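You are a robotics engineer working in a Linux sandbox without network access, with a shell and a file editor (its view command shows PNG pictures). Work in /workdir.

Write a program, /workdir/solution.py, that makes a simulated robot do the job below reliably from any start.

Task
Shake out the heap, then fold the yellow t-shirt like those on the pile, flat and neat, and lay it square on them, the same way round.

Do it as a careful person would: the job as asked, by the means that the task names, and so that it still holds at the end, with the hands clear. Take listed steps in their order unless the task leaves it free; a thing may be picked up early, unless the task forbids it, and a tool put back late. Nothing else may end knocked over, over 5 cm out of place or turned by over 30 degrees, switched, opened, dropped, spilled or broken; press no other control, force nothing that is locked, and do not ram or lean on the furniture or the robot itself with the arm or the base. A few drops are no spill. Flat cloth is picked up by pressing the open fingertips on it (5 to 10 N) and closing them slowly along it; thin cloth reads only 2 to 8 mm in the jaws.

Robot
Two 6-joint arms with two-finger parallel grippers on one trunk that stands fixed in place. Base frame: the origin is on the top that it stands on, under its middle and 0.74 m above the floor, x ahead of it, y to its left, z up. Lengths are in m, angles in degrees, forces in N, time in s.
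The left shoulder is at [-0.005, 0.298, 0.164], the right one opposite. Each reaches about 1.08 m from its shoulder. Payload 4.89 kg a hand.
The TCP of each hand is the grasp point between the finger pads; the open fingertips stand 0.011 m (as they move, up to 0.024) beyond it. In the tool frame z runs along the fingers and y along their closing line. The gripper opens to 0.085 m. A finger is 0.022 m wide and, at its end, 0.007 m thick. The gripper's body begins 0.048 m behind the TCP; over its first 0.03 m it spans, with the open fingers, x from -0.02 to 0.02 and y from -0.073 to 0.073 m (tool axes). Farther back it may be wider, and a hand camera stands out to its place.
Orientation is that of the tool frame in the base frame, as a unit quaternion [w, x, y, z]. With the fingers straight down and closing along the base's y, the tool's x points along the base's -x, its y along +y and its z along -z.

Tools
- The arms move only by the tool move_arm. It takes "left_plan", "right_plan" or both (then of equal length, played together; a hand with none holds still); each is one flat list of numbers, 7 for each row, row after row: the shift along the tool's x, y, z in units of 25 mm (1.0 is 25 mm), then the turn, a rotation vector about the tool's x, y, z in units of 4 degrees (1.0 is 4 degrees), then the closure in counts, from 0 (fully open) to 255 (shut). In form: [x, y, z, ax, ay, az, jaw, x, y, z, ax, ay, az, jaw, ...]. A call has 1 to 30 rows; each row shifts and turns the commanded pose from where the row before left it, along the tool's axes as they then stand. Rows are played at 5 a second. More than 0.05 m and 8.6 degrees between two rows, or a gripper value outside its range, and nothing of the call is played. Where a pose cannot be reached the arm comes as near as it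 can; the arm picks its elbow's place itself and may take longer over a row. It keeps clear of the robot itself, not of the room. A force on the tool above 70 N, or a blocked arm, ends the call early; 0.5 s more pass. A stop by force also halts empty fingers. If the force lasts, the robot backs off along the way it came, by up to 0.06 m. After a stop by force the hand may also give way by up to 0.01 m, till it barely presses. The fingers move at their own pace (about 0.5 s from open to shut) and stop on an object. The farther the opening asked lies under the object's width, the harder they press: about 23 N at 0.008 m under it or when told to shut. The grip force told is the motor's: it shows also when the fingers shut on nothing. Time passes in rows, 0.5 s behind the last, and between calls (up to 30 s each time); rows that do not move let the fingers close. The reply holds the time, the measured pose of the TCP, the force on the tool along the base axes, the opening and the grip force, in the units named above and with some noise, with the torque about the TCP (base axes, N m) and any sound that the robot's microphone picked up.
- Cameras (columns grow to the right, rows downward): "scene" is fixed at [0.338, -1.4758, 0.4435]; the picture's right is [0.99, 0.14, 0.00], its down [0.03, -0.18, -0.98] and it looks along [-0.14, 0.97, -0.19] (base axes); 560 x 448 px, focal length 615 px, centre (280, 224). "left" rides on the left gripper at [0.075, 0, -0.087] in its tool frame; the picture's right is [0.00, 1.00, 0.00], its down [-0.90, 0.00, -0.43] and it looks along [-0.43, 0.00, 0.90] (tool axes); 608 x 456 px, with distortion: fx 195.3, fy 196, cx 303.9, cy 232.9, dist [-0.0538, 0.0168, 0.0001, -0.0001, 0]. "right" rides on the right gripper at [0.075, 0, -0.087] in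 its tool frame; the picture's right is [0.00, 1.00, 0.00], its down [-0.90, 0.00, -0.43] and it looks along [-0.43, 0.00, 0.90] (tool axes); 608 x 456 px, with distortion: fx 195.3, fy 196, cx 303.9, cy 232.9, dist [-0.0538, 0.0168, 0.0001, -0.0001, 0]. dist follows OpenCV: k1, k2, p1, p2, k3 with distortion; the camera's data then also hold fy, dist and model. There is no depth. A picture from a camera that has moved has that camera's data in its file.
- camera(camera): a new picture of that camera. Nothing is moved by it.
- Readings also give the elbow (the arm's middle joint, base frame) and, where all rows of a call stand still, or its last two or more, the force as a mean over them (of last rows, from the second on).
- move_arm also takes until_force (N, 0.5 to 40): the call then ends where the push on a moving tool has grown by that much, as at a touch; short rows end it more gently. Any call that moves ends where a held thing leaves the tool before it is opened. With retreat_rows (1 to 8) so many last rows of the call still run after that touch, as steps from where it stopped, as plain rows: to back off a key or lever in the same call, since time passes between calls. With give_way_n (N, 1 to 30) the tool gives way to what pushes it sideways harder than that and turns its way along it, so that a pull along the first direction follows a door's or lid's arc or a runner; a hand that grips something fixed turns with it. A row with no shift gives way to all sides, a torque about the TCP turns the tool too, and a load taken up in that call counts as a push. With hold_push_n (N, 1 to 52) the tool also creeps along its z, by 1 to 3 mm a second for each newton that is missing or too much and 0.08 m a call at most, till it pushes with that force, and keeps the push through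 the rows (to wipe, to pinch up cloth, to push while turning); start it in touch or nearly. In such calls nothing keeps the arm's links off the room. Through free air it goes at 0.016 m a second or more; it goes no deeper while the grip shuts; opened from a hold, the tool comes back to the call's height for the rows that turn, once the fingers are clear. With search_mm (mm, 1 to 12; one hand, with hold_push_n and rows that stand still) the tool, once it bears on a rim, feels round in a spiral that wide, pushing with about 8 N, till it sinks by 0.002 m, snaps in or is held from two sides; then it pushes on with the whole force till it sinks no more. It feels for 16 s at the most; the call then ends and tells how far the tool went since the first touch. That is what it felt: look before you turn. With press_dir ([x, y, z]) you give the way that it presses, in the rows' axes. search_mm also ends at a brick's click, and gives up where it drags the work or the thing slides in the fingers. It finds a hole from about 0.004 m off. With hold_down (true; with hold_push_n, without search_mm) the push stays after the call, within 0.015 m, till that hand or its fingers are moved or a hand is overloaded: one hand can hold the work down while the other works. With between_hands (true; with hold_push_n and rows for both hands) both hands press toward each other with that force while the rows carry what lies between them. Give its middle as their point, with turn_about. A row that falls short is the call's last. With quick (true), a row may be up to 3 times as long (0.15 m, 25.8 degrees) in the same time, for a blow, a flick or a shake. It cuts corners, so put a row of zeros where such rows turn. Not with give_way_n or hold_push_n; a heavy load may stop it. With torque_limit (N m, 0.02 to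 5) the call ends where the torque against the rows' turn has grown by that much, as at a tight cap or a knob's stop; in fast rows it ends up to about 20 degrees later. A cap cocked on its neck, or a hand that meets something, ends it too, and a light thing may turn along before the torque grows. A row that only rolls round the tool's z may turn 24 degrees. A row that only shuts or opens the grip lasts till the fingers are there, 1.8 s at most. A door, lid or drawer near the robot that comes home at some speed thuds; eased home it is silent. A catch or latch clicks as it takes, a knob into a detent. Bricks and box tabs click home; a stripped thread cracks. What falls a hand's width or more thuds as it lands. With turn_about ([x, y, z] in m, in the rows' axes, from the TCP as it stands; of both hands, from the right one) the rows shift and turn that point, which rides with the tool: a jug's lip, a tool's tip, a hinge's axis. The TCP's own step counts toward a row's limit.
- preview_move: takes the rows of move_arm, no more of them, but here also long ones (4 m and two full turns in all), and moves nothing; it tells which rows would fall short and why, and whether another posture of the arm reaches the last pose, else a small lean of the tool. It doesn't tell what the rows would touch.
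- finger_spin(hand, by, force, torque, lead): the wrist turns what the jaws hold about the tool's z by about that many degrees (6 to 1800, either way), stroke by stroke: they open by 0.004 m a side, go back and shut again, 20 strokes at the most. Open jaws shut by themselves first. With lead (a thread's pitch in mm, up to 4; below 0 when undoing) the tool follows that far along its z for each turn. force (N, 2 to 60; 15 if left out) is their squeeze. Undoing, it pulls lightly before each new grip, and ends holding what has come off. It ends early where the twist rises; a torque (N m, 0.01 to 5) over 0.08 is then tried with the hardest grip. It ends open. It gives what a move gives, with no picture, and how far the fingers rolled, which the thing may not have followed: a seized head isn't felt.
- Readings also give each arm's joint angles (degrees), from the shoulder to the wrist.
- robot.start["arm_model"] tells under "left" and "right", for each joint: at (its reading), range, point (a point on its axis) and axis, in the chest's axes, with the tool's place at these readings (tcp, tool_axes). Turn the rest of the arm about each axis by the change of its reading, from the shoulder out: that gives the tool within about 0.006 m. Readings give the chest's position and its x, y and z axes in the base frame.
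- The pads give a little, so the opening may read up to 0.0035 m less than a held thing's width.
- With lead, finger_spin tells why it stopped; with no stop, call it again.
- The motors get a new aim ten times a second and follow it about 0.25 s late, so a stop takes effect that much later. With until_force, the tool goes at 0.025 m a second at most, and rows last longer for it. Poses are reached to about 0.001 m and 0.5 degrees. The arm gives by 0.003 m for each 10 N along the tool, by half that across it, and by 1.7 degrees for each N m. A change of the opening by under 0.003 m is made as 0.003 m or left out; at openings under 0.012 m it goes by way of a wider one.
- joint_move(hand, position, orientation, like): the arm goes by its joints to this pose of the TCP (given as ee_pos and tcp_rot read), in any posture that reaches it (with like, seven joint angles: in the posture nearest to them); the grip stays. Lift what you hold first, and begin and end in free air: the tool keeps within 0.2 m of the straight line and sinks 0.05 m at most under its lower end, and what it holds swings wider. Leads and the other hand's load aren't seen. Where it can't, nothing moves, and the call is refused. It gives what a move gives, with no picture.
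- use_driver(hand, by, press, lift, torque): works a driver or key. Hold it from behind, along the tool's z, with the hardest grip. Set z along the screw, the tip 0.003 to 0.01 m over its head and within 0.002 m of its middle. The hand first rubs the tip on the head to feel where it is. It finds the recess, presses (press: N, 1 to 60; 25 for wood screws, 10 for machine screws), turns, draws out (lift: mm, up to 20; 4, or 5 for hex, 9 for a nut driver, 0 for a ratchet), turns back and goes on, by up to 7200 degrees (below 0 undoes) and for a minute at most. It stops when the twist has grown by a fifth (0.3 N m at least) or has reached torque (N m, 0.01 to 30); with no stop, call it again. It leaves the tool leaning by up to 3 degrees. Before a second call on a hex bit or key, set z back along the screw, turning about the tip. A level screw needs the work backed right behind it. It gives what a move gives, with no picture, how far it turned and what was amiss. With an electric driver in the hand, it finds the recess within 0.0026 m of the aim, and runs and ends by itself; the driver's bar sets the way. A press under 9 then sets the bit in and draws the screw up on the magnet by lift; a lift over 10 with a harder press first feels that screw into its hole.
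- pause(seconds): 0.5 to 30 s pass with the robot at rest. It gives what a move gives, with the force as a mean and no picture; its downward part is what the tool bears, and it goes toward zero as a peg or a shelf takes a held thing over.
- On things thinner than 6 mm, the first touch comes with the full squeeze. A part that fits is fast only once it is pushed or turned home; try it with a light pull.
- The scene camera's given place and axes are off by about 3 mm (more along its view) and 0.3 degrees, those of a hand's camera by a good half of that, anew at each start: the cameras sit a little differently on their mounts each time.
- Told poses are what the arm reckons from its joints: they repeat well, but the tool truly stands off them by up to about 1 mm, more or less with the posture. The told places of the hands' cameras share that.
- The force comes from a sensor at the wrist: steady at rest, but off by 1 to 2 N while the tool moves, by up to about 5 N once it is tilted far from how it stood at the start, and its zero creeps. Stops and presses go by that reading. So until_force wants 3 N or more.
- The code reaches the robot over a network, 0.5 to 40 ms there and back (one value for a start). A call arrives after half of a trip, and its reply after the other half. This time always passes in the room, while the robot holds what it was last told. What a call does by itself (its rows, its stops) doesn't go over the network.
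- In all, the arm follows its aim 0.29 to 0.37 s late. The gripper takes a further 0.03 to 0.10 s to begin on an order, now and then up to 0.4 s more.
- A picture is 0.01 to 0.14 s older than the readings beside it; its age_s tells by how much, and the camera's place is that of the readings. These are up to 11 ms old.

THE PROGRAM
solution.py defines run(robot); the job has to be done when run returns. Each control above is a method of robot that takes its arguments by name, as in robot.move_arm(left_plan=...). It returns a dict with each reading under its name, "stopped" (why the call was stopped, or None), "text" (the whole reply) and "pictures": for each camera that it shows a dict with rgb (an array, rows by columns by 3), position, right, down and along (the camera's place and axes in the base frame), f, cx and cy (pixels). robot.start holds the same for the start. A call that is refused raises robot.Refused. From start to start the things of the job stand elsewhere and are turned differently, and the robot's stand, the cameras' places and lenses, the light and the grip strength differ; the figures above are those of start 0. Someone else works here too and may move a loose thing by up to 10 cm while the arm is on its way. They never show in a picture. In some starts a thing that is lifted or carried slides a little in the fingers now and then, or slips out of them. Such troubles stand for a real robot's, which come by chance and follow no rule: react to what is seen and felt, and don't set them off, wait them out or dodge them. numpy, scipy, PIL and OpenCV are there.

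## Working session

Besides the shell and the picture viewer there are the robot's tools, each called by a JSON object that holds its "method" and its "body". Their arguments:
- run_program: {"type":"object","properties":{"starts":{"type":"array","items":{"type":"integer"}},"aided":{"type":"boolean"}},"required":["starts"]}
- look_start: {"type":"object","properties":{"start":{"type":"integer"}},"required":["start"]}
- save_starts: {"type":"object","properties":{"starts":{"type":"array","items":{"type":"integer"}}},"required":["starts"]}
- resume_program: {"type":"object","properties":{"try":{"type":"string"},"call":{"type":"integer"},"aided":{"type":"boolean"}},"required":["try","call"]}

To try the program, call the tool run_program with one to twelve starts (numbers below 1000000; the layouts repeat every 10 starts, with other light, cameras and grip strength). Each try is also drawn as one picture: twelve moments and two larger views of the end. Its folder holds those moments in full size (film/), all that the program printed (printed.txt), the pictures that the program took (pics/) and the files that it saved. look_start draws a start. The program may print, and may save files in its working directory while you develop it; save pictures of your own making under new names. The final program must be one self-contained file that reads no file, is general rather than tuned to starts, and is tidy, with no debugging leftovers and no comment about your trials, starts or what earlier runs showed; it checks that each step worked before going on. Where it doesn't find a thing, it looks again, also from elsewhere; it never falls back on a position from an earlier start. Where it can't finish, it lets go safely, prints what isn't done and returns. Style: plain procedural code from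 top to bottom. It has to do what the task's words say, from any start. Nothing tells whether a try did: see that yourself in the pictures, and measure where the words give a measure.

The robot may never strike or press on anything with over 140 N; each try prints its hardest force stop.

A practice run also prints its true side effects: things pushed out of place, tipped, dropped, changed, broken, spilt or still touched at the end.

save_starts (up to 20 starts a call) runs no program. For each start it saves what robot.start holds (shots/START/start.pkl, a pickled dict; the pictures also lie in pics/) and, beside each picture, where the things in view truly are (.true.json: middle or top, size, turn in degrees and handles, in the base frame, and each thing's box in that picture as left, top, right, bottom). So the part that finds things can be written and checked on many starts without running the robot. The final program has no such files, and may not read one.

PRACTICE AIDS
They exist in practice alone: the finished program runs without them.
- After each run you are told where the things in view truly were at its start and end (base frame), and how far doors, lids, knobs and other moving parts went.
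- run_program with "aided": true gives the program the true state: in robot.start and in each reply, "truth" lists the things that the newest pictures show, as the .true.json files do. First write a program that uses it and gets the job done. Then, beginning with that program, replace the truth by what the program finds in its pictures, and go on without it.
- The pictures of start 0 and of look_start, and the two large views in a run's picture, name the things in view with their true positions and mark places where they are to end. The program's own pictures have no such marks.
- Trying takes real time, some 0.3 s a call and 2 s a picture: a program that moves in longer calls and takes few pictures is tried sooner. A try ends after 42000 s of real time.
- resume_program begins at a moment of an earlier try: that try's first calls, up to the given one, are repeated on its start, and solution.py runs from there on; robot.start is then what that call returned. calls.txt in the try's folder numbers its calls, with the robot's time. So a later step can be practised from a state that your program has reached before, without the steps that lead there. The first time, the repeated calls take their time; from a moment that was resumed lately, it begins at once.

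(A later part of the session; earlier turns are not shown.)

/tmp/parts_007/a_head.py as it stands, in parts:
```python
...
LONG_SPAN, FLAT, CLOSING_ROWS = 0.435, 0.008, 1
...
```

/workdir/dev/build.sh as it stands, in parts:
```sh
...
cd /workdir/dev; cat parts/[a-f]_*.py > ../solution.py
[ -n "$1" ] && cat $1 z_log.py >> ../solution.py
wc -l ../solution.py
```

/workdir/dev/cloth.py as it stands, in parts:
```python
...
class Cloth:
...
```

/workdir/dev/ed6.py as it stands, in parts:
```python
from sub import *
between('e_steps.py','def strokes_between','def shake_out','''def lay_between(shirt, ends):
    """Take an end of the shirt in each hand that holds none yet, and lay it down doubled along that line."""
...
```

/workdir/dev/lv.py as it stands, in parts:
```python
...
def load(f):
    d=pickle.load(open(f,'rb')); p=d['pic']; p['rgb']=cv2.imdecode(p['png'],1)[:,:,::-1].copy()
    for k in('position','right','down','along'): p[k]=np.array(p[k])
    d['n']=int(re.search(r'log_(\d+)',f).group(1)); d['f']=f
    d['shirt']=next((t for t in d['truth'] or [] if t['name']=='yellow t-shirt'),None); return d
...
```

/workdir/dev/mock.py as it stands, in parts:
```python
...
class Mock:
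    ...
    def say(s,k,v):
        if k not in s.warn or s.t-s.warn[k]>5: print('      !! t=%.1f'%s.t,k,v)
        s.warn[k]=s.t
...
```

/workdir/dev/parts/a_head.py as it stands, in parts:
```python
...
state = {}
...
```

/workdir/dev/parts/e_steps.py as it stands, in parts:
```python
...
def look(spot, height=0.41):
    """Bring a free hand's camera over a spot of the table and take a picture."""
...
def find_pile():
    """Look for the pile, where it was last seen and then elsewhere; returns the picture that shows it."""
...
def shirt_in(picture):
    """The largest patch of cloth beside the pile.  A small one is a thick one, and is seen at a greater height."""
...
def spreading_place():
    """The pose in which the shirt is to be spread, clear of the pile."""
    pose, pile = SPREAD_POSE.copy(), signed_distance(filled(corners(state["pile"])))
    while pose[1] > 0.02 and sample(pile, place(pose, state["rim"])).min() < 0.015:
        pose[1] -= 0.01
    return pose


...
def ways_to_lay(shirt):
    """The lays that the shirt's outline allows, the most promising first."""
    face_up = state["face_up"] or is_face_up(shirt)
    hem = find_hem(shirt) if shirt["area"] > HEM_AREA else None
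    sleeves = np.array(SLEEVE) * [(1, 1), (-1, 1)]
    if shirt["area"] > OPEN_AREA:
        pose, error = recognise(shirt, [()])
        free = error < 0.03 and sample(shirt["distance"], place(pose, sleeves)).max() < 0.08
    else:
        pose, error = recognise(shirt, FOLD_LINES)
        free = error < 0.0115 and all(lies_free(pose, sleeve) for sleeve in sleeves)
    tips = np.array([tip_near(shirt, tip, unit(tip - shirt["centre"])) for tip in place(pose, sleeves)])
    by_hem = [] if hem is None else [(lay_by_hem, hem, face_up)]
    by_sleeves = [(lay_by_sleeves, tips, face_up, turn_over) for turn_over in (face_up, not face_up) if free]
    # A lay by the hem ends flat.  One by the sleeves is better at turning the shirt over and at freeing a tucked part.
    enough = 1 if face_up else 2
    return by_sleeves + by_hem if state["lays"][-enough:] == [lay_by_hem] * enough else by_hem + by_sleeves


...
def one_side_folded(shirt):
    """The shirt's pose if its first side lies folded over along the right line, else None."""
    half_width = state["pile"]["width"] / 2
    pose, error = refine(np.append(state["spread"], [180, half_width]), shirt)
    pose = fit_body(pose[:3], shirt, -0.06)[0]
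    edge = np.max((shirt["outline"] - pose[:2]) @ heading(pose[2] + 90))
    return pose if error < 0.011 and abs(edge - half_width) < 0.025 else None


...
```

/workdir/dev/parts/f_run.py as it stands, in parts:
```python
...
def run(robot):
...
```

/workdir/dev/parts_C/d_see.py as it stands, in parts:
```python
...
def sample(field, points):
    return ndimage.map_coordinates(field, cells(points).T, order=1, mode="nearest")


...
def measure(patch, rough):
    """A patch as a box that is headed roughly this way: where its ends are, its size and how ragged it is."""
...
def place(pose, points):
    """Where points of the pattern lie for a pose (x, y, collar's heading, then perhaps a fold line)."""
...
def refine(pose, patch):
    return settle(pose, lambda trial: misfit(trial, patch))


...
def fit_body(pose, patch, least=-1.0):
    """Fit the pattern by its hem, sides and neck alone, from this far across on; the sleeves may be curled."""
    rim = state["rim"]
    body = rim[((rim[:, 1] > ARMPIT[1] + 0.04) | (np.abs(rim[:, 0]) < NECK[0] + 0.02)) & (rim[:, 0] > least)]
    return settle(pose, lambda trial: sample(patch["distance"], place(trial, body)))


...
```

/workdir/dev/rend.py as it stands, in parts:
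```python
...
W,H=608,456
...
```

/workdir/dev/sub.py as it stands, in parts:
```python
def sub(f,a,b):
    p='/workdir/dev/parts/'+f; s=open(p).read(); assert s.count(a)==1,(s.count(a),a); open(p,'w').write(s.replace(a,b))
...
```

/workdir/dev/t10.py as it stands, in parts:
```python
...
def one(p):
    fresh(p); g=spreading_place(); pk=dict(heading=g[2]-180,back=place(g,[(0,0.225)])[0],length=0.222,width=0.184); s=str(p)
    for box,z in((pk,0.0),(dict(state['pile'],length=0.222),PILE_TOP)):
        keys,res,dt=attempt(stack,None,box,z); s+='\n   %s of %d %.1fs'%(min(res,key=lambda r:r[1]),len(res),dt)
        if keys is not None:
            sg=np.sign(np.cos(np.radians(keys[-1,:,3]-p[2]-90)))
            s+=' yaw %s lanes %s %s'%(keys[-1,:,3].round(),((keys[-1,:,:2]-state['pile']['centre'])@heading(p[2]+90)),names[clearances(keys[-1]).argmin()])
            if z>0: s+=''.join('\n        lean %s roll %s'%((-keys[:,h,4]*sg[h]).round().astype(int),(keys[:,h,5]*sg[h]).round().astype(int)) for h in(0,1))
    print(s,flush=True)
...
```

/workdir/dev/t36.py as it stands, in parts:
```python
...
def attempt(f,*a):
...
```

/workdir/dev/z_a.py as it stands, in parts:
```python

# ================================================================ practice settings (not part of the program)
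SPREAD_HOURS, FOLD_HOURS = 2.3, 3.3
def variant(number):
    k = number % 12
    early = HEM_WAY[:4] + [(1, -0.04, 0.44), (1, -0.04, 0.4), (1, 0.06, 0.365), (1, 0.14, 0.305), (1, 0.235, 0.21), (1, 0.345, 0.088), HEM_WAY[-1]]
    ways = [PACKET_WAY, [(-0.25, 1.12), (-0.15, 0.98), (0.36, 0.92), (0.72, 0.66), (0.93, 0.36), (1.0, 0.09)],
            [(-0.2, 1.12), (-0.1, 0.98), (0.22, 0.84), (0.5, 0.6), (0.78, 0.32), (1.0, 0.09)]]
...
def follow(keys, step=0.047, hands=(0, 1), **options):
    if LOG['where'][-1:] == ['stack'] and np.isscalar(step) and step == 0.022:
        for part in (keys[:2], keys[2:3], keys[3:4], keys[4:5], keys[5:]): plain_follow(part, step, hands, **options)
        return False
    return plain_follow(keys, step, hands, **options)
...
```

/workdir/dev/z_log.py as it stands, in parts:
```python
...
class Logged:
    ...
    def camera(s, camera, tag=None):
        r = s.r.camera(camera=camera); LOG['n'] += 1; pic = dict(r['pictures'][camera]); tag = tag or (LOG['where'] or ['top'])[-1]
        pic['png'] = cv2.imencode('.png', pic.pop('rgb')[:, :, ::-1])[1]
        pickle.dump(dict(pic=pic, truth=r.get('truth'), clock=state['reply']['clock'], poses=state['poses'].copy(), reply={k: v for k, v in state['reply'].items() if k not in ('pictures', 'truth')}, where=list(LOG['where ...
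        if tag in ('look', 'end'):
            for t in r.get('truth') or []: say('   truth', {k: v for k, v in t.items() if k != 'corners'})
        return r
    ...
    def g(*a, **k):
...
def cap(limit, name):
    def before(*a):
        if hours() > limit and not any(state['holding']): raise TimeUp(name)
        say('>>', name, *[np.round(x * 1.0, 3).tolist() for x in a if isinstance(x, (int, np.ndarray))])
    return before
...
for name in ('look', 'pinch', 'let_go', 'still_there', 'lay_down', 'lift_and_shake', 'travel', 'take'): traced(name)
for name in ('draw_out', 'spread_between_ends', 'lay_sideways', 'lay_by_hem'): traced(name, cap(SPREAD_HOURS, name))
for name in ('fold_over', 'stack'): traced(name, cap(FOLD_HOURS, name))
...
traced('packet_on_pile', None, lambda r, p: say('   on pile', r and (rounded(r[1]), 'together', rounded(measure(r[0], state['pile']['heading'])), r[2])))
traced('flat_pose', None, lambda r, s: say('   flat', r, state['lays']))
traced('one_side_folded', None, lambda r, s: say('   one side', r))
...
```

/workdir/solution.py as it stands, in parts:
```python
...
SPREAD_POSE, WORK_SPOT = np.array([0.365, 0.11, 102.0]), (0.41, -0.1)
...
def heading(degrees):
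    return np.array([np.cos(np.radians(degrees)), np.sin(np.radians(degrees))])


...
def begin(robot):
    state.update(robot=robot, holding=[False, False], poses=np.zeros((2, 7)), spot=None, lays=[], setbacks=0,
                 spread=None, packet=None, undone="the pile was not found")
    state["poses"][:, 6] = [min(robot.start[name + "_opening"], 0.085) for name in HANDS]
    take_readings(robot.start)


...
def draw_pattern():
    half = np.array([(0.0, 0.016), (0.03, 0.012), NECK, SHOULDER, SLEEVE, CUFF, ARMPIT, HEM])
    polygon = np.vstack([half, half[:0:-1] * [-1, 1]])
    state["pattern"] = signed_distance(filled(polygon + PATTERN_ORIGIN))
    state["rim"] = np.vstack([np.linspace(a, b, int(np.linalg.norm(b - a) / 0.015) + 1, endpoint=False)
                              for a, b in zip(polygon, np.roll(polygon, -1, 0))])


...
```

View /tmp/a.png

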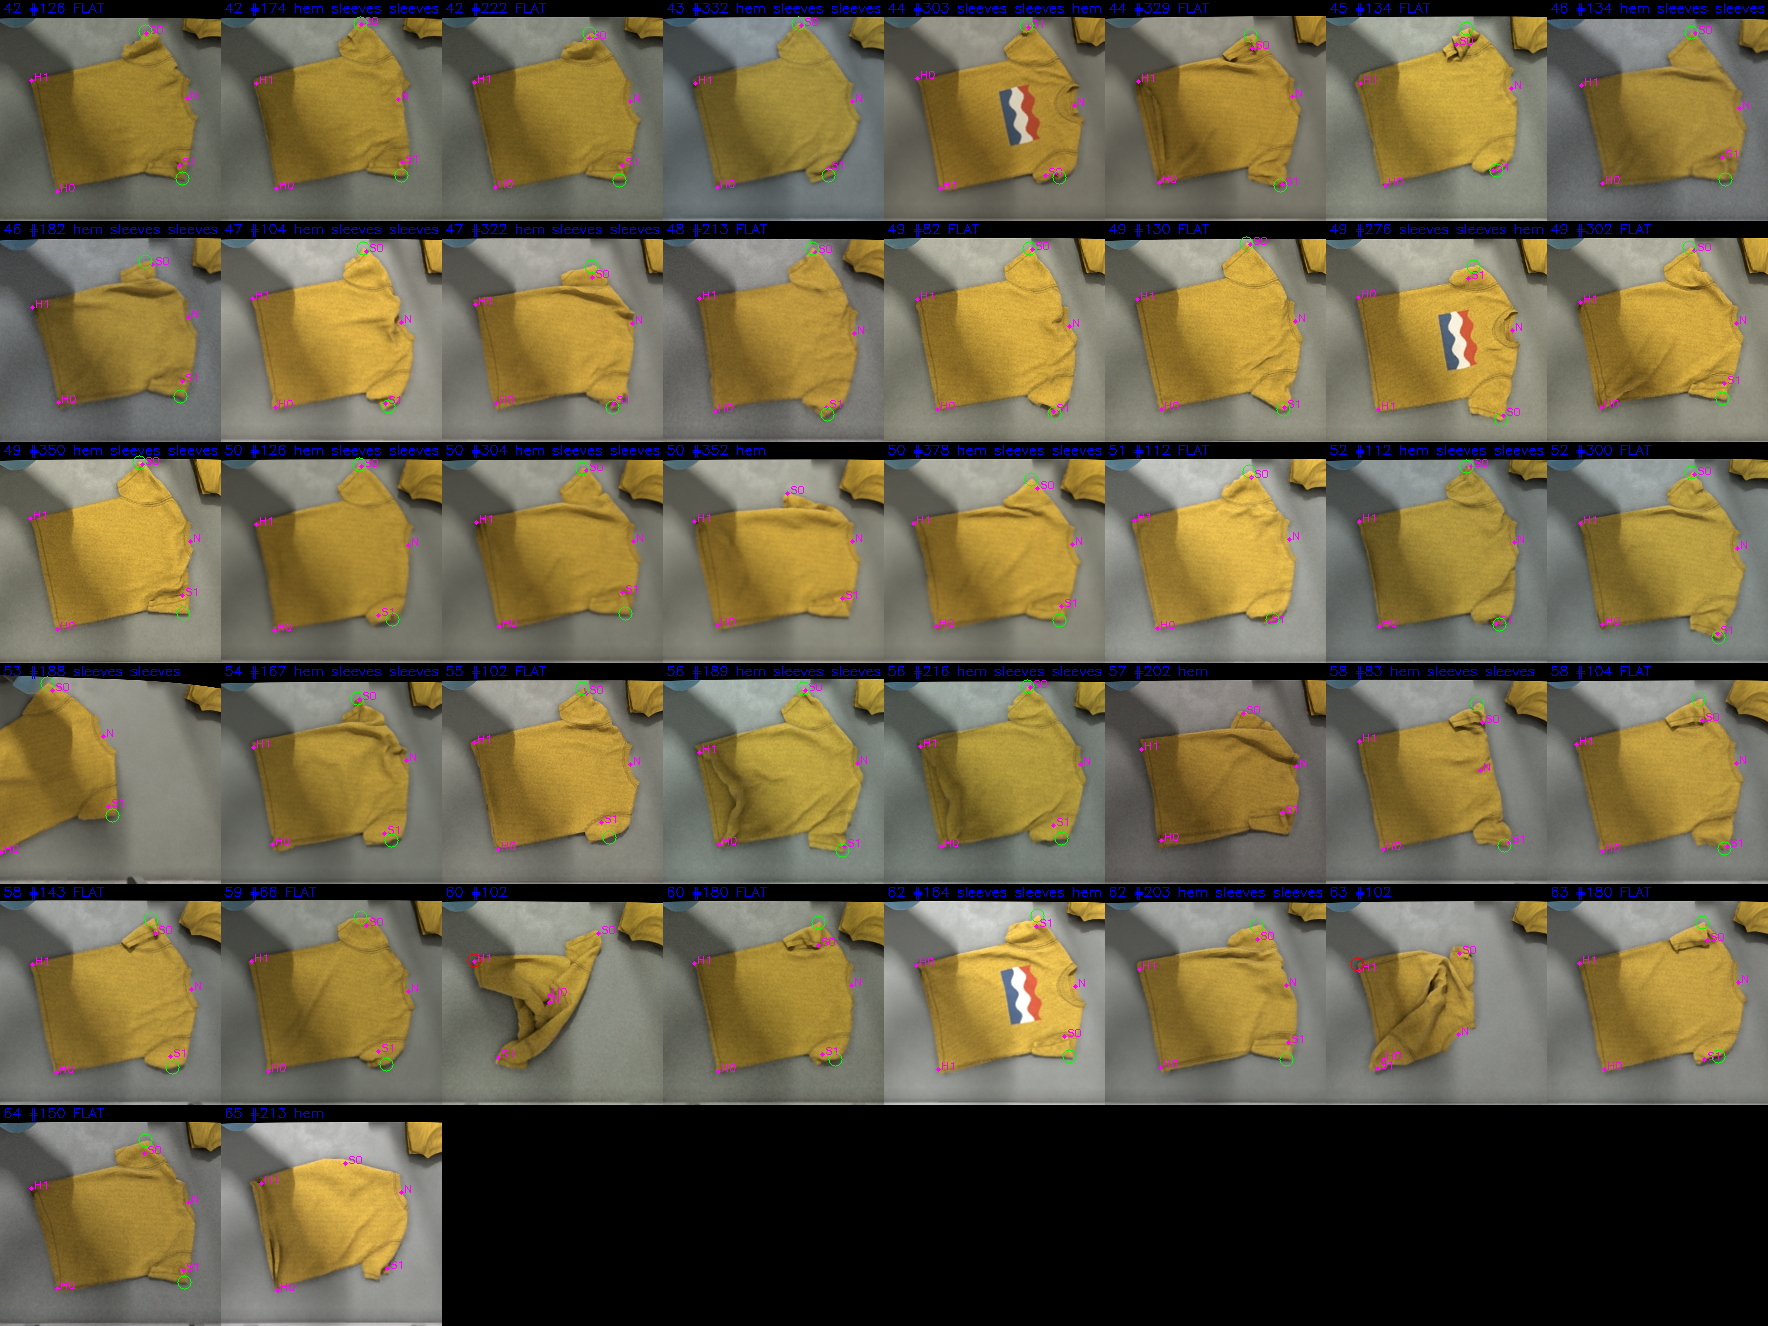

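```bash
cd /workdir/dev; python - <<'EOF'
from sub import *
sub('e_steps.py','free = error < 0.03 and sample(shirt["distance"], place(pose, sleeves)).max() < 0.08','free = error < 0.03')
EOF
sed -i 's/width=0.184/width=0.174/' t10.py; python t10.py | grep -v "lean"
cat > t38.py <<'EOF'
"""fold plans on logged states"""
from t36 import *
def one(run):
    tr=open('/workdir/runs/%s/trace.txt'%run).read()
    get=lambda n:load(glob.glob('/workdir/runs/%s/log_%03d_look*'%(run,int(n)))[0])
    f=re.findall(r'#(\d+)\s+flat \[',tr)+re.findall(r'#(\d+)\s+LENIENT FLAT',tr); m=re.findall(r'#(\d+)\s+one side \[',tr); s=re.findall(r'#(\d+)\s+strip .* True',tr)
    if not(f and m and s): return run
    d=get(f[-1]); state.update(pile=d['pile'],holding=[False,False],poses=np.zeros((2,7)),lays=[]); sh=shirt_in(d['pic'])
    pose=fit_body(refine(spreading_place(),sh)[0],sh)[0]; out='%s first %s'%(run[-2:],attempt(fold_side,sh,pose,-1))
    sh=shirt_in(get(m[-1])['pic']); p=one_side_folded(sh); out+=' second %s'%(attempt(fold_side,sh,p,1) if p is not None else None)
    sh=shirt_in(get(s[0])['pic']); st=measure(sh,pose[2]); out+=' width %.3f'%st['width']
    for w in(0.16,0.17): out+=' half %s'%attempt(fold_in_half,sh,dict(st,width=w))
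    return out
if __name__=='__main__':
    for s in Pool(2).map(one,['014_start%d'%i for i in range(54,66)]): print(s)
EOF
python t38.py
```

```text
[ 0.099  0.179 13.   ]
   (0.034, 3) of 4 1.7s yaw [-77. 103.] lanes [ 0.068 -0.068] Lown
   (0.033, 6) of 4 1.2s yaw [-77. 103.] lanes [ 0.068 -0.068] Lown
[ 0.09   0.182 -5.   ]
   (0.031, 10) of 12 4.5s yaw [-99.  90.] lanes [ 0.068 -0.068] b9
   (0.032, 38) of 12 4.2s yaw [-98. -91.] lanes [ 0.07  -0.055] Lown
[ 0.109  0.188 -3.   ]
   (0.034, 6) of 4 1.6s yaw [-95.  89.] lanes [ 0.068 -0.068] b9
   (0.031, 30) of 12 4.2s yaw [-96.  89.] lanes [ 0.068 -0.068] b9
[ 0.117  0.197 18.   ]
   (0.034, 4) of 4 1.6s yaw [-72. 108.] lanes [ 0.068 -0.068] Lown
   (0.034, 7) of 4 1.2s yaw [-72. 108.] lanes [ 0.068 -0.068] Lown
[ 0.097  0.211 12.   ]
   (0.034, 5) of 4 1.5s yaw [-79. 102.] lanes [ 0.068 -0.068] Lown
   (0.033, 13) of 12 4.3s yaw [-79. 103.] lanes [ 0.055 -0.07 ] Lown
[ 0.122  0.216 14.   ]
   (0.034, 5) of 4 1.4s yaw [-78. 104.] lanes [ 0.068 -0.068] Lown
   (0.034, 13) of 12 3.4s yaw [-78. 104.] lanes [ 0.055 -0.07 ] Lown
[0.123 0.176 9.   ]
   (0.034, 3) of 4 1.4s yaw [-81.  99.] lanes [ 0.068 -0.068] Lown
   (0.034, 6) of 4 1.3s yaw [-81.  99.] lanes [ 0.068 -0.068] Lown
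[ 0.123  0.204 -3.   ]
   (0.034, 7) of 4 1.7s yaw [-95.  87.] lanes [ 0.068 -0.068] Lown
   (0.032, 30) of 12 4.2s yaw [-96.  88.] lanes [ 0.055 -0.07 ] b9
[  0.125   0.206 -17.   ]
   (0.027, 28) of 12 4.0s yaw [-101.   82.] lanes [ 0.055 -0.07 ] Lown
   (0.011, 131) of 12 3.6s
[  0.148   0.191 -21.   ]
   (0.032, 12) of 12 4.7s yaw [-111.   73.] lanes [ 0.055 -0.07 ] b9
   (0.024, 62) of 12 3.7s yaw [-107.   78.] lanes [ 0.068 -0.068] Rmast
[  0.13    0.205 -17.   ]
   (0.03, 17) of 12 4.4s yaw [-107.   80.] lanes [ 0.068 -0.068] Lown
   (0.024, 81) of 12 3.8s yaw [61. 80.] lanes [ 0.055 -0.07 ] b8
[  0.151   0.176 -15.   ]
   (0.032, 11) of 12 4.3s yaw [-104.   77.] lanes [ 0.07  -0.055] Lnear
   (0.03, 25) of 12 4.1s yaw [-105.   77.] lanes [ 0.068 -0.068] Rmast
[  0.085   0.22  -20.   ]
   (0.026, 110) of 12 4.4s yaw [-110.  234.] lanes [ 0.055 -0.07 ] b7
   (-0.001, 692) of 12 3.8s
[ 0.085  0.17  20.   ]
   (0.033, 4) of 4 1.7s yaw [-70. 106.] lanes [ 0.068 -0.068] Rmast
   (0.027, 11) of 12 3.7s yaw [-70. 109.] lanes [ 0.07  -0.055] b9
54 first [(7, 0.033, 0.033)] second [(1, 0.035, 0.056)] width 0.192 half [(20, 0.034, 0.032), (13, 0.034, 0.034)] half [(11, 0.034, 0.034), (10, 0.034, 0.035)]
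55 first [(10, 0.032, 0.032)] second [(1, 0.039, 0.043)] width 0.186 half [(15, 0.033, 0.03), (11, 0.034, 0.034)] half [(10, 0.034, 0.034), (8, 0.034, 0.035)]
56 first [(5, 0.033, 0.033)] second [(1, 0.035, 0.07)] width 0.181 half [(13, 0.033, 0.032), (9, 0.034, 0.034)] half [(9, 0.034, 0.032), (7, 0.035, 0.035)]
57 first [(5, 0.033, 0.033)] second [(0, 0.036, 0.067)] width 0.208 half [(17, 0.033, 0.032), (13, 0.034, 0.034)] half [(9, 0.034, 0.032), (11, 0.034, 0.034)]
58 first [(6, 0.033, 0.033)] second None width 0.190 half [(14, 0.033, 0.03), (9, 0.034, 0.034)] half [(9, 0.034, 0.032), (8, 0.034, 0.035)]
59 first [(12, 0.032, 0.032)] second [(1, 0.035, 0.06)] width 0.183 half [(21, 0.033, 0.033), (10, 0.034, 0.034)] half [(10, 0.034, 0.034), (9, 0.034, 0.035)]
60 first [(8, 0.033, 0.033)] second [(1, 0.039, 0.039)] width 0.182 half [(14, 0.033, 0.031), (8, 0.034, 0.034)] half [(9, 0.034, 0.034), (7, 0.034, 0.035)]
014_start61
62 first [(6, 0.033, 0.033)] second [(0, 0.035, 0.059)] width 0.187 half [(18, 0.033, 0.031), (13, 0.034, 0.034)] half [(10, 0.034, 0.034), (9, 0.034, 0.035)]
63 first [(9, 0.032, 0.032)] second [(2, 0.037, 0.037)] width 0.182 half [(15, 0.032, 0.031), (8, 0.034, 0.034)] half [(9, 0.034, 0.034), (6, 0.035, 0.035)]
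64 first [(6, 0.032, 0.032)] second [(0, 0.035, 0.067)] width 0.180 half [(14, 0.033, 0.03), (10, 0.034, 0.034)] half [(9, 0.034, 0.032), (9, 0.034, 0.035)]
014_start65
```

```bash
cd /workdir/dev; python - <<'EOF'
from sub import *
sub('e_steps.py','abs(edge - half_width) < 0.025','abs(edge - half_width) < 0.03')
s=open('z_log.py').read()
s=s.replace("'spread_between_ends', 'lay_sideways', 'lay_by_hem'","'lay_between', 'lay_by_sleeves', 'lay_by_hem'")
s=s.replace("say('   flat', r, state['lays'])","say('   flat', r, 'area %.4f' % s['area'], len(state['lays']))")
s=s.replace("tag in ('look', 'end')","tag in ('look', 'end', 'packet_on_pile')")
s=s.replace("if isinstance(x, (int, np.ndarray))","if isinstance(x, (int, np.bool_, np.ndarray))")
open('z_log.py','w').write(s)
open('z_a.py','w').write('''

# ================================================================ practice settings (not part of the program)
SPREAD_HOURS, FOLD_HOURS = 3.3, 4.6
def variant(number): return {}
''')
EOF
cat > t39.py <<'EOF'
from t36 import *
out=[]
for o in L:
    d=load(o['after'])
    if (o['run'][-2:],d['n']) not in [('43',276),('46',78),('47',236),('48',149),('52',244),('53',130),('57',157),('62',119),('64',81),('65',138),('44',303),('49',130),('54',167),('56',102)]: continue
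    state.update(pile=d['pile'],lays=[lay_by_hem]*2,face_up=False); sh=shirt_in(d['pic']); _,tips,fu,turn=ways_to_lay(sh)[0]; e=tips if turn else tips[::-1]
    out.append([[round(float(v),3) for v in (*x,end_grip(sh,x)[1])] for x in e])
open('z_dry.py','w').write('''

# ================================================================ practice: empty-handed rehearsal
SPREAD_HOURS, FOLD_HOURS = 1, 1
CASES = %r
def variant(number): return dict(NUMBER=number)
def has_cloth(hand): return state['poses'][hand, 6] < 0.005
def still_there(*a): return True
def pinch(key, hands, thick=False):
    key = key.copy(); key[hands, 2] += 0.05; key[hands, 6] = 0; follow([key]); state['holding'] = [True, True]
def end_grip(shirt, end):
    inward = min(shirt, key=lambda c: np.linalg.norm(c[:2] - end))[2]
    return end + 0.02 * heading(inward), inward
def run(robot):
    begin(robot); draw_pattern(); find_pile(); goal = spreading_place()
    def step(f, *a):
        try: f(*a)
        except (Trouble, robot.Refused) as e:
            say('FAILED', f, e); print('FAILED', e); state['holding'] = [False, False]
    for k in (NUMBER %% 10, 10 + NUMBER %% 4):
        case = np.array(CASES[k]); look(WORK_SPOT); print(case); step(lay_between, case, case[:, :2])
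    look(WORK_SPOT); find_pile()
    packet = dict(state['pile'], heading=goal[2] - 180, back=place(goal, [(0, 0.222)])[0], length=0.22, width=0.174)
    step(stack, None, packet, 0.0)
    step(packet_on_pile, state['pile']); print(state['reply']['left_joint angles'])
'''%out)
print(len(out))
EOF
python t39.py; ./build.sh z_dry.py; cat > /tmp/dry.py <<'EOF'
import sys; sys.path.insert(0,'/workdir/dev')
import mock,os,io,contextlib,traceback,time,numpy as np
from multiprocessing import Pool
def one(seed):
    d='/tmp/smoke/start%d'%seed; os.system('rm -rf %s; mkdir -p %s'%(d,d)); os.chdir(d); g={}; exec(open('/workdir/solution.py').read(),g); t=time.time()
    m=mock.Mock(seed,mock.Cloth(h=0.016,dt=0.001,B=4e-6)); m.grip=lambda H,dt:setattr(H,'gap',H.want)
    with open('printed.txt','w') as out, contextlib.redirect_stdout(out):
        try: g['run'](m)
        except Exception: traceback.print_exc(file=out)
        print('t=%.0f awake %.0f cpu %.0f'%(m.t,m.awake,time.time()-t))
if __name__=='__main__': Pool(2).map(one,[int(a) for a in sys.argv[1:]],1)
EOF
time python /tmp/dry.py 0 1 2 3 4 5 6 7 8 9; for i in 0 1 2 3 4 5 6 7 8 9; do echo "-- $i"; grep -v "^ *\[\[\|^ \[ \|^{" /tmp/smoke/start$i/printed.txt; done
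```

```text
14
1266 ../solution.py
-- 0
      !! t=16.1 mast right (np.float64(0.004242665151705113), 'elbow', 'mast')
      !! t=66.3 mast right (np.float64(-0.0019001965950783406), 'cam', 'bracket')
[83.6, -40.8, 0.0, 119.2, 78.4, 90.0, -6.4]
t=73 awake 73 cpu 83
-- 1
      !! t=63.0 mast right (np.float64(0.0009345383601369883), 'cam', 'bracket')
[83.6, -40.8, 0.0, 119.2, 78.4, 90.0, -6.4]
t=69 awake 4 cpu 34
-- 2
FAILED there is no clear way for the arms
      !! t=43.6 mast right (np.float64(-0.009362235276870644), 'cam', 'bracket')
[83.6, -40.8, 0.0, 119.2, 78.4, 90.0, -6.4]
t=50 awake 19 cpu 42
-- 3
      !! t=15.4 mast right (np.float64(-0.003199219654677843), 'elbow', 'mast')
      !! t=38.4 mast right (np.float64(-0.005946173830752341), 'elbow', 'mast')
      !! t=64.3 mast right (np.float64(0.0007555663996571121), 'cam', 'bracket')
[83.6, -40.8, 0.0, 119.2, 78.4, 90.0, -6.4]
t=71 awake 42 cpu 76
-- 4
FAILED there is no clear way for the arms
[83.6, -40.8, 0.0, 119.2, 78.4, 90.0, -6.4]
t=51 awake 8 cpu 43
-- 5
      !! t=63.8 mast right (np.float64(0.004616703228470645), 'cam', 'bracket')
[83.6, -40.8, 0.0, 119.2, 78.4, 90.0, -6.4]
t=70 awake 70 cpu 87
-- 6
[83.6, -40.8, 0.0, 119.2, 78.4, 90.0, -6.4]
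t=74 awake 74 cpu 90
-- 7
      !! t=39.3 mast right (np.float64(-0.005909560486885873), 'elbow', 'mast')
      !! t=65.3 mast right (np.float64(0.0007092141708107819), 'cam', 'bracket')
[83.6, -40.8, 0.0, 119.2, 78.4, 90.0, -6.4]
t=71 awake 9 cpu 45
-- 8
[83.6, -40.8, 0.0, 119.2, 78.4, 90.0, -6.4]
t=72 awake 10 cpu 47
-- 9
      !! t=61.7 mast right (np.float64(0.001900597032264209), 'cam', 'bracket')
[83.6, -40.8, 0.0, 119.2, 78.4, 90.0, -6.4]
t=68 awake 68 cpu 75
real	5m34.847s
user	9m56.804s
sys	0m7.742s
```

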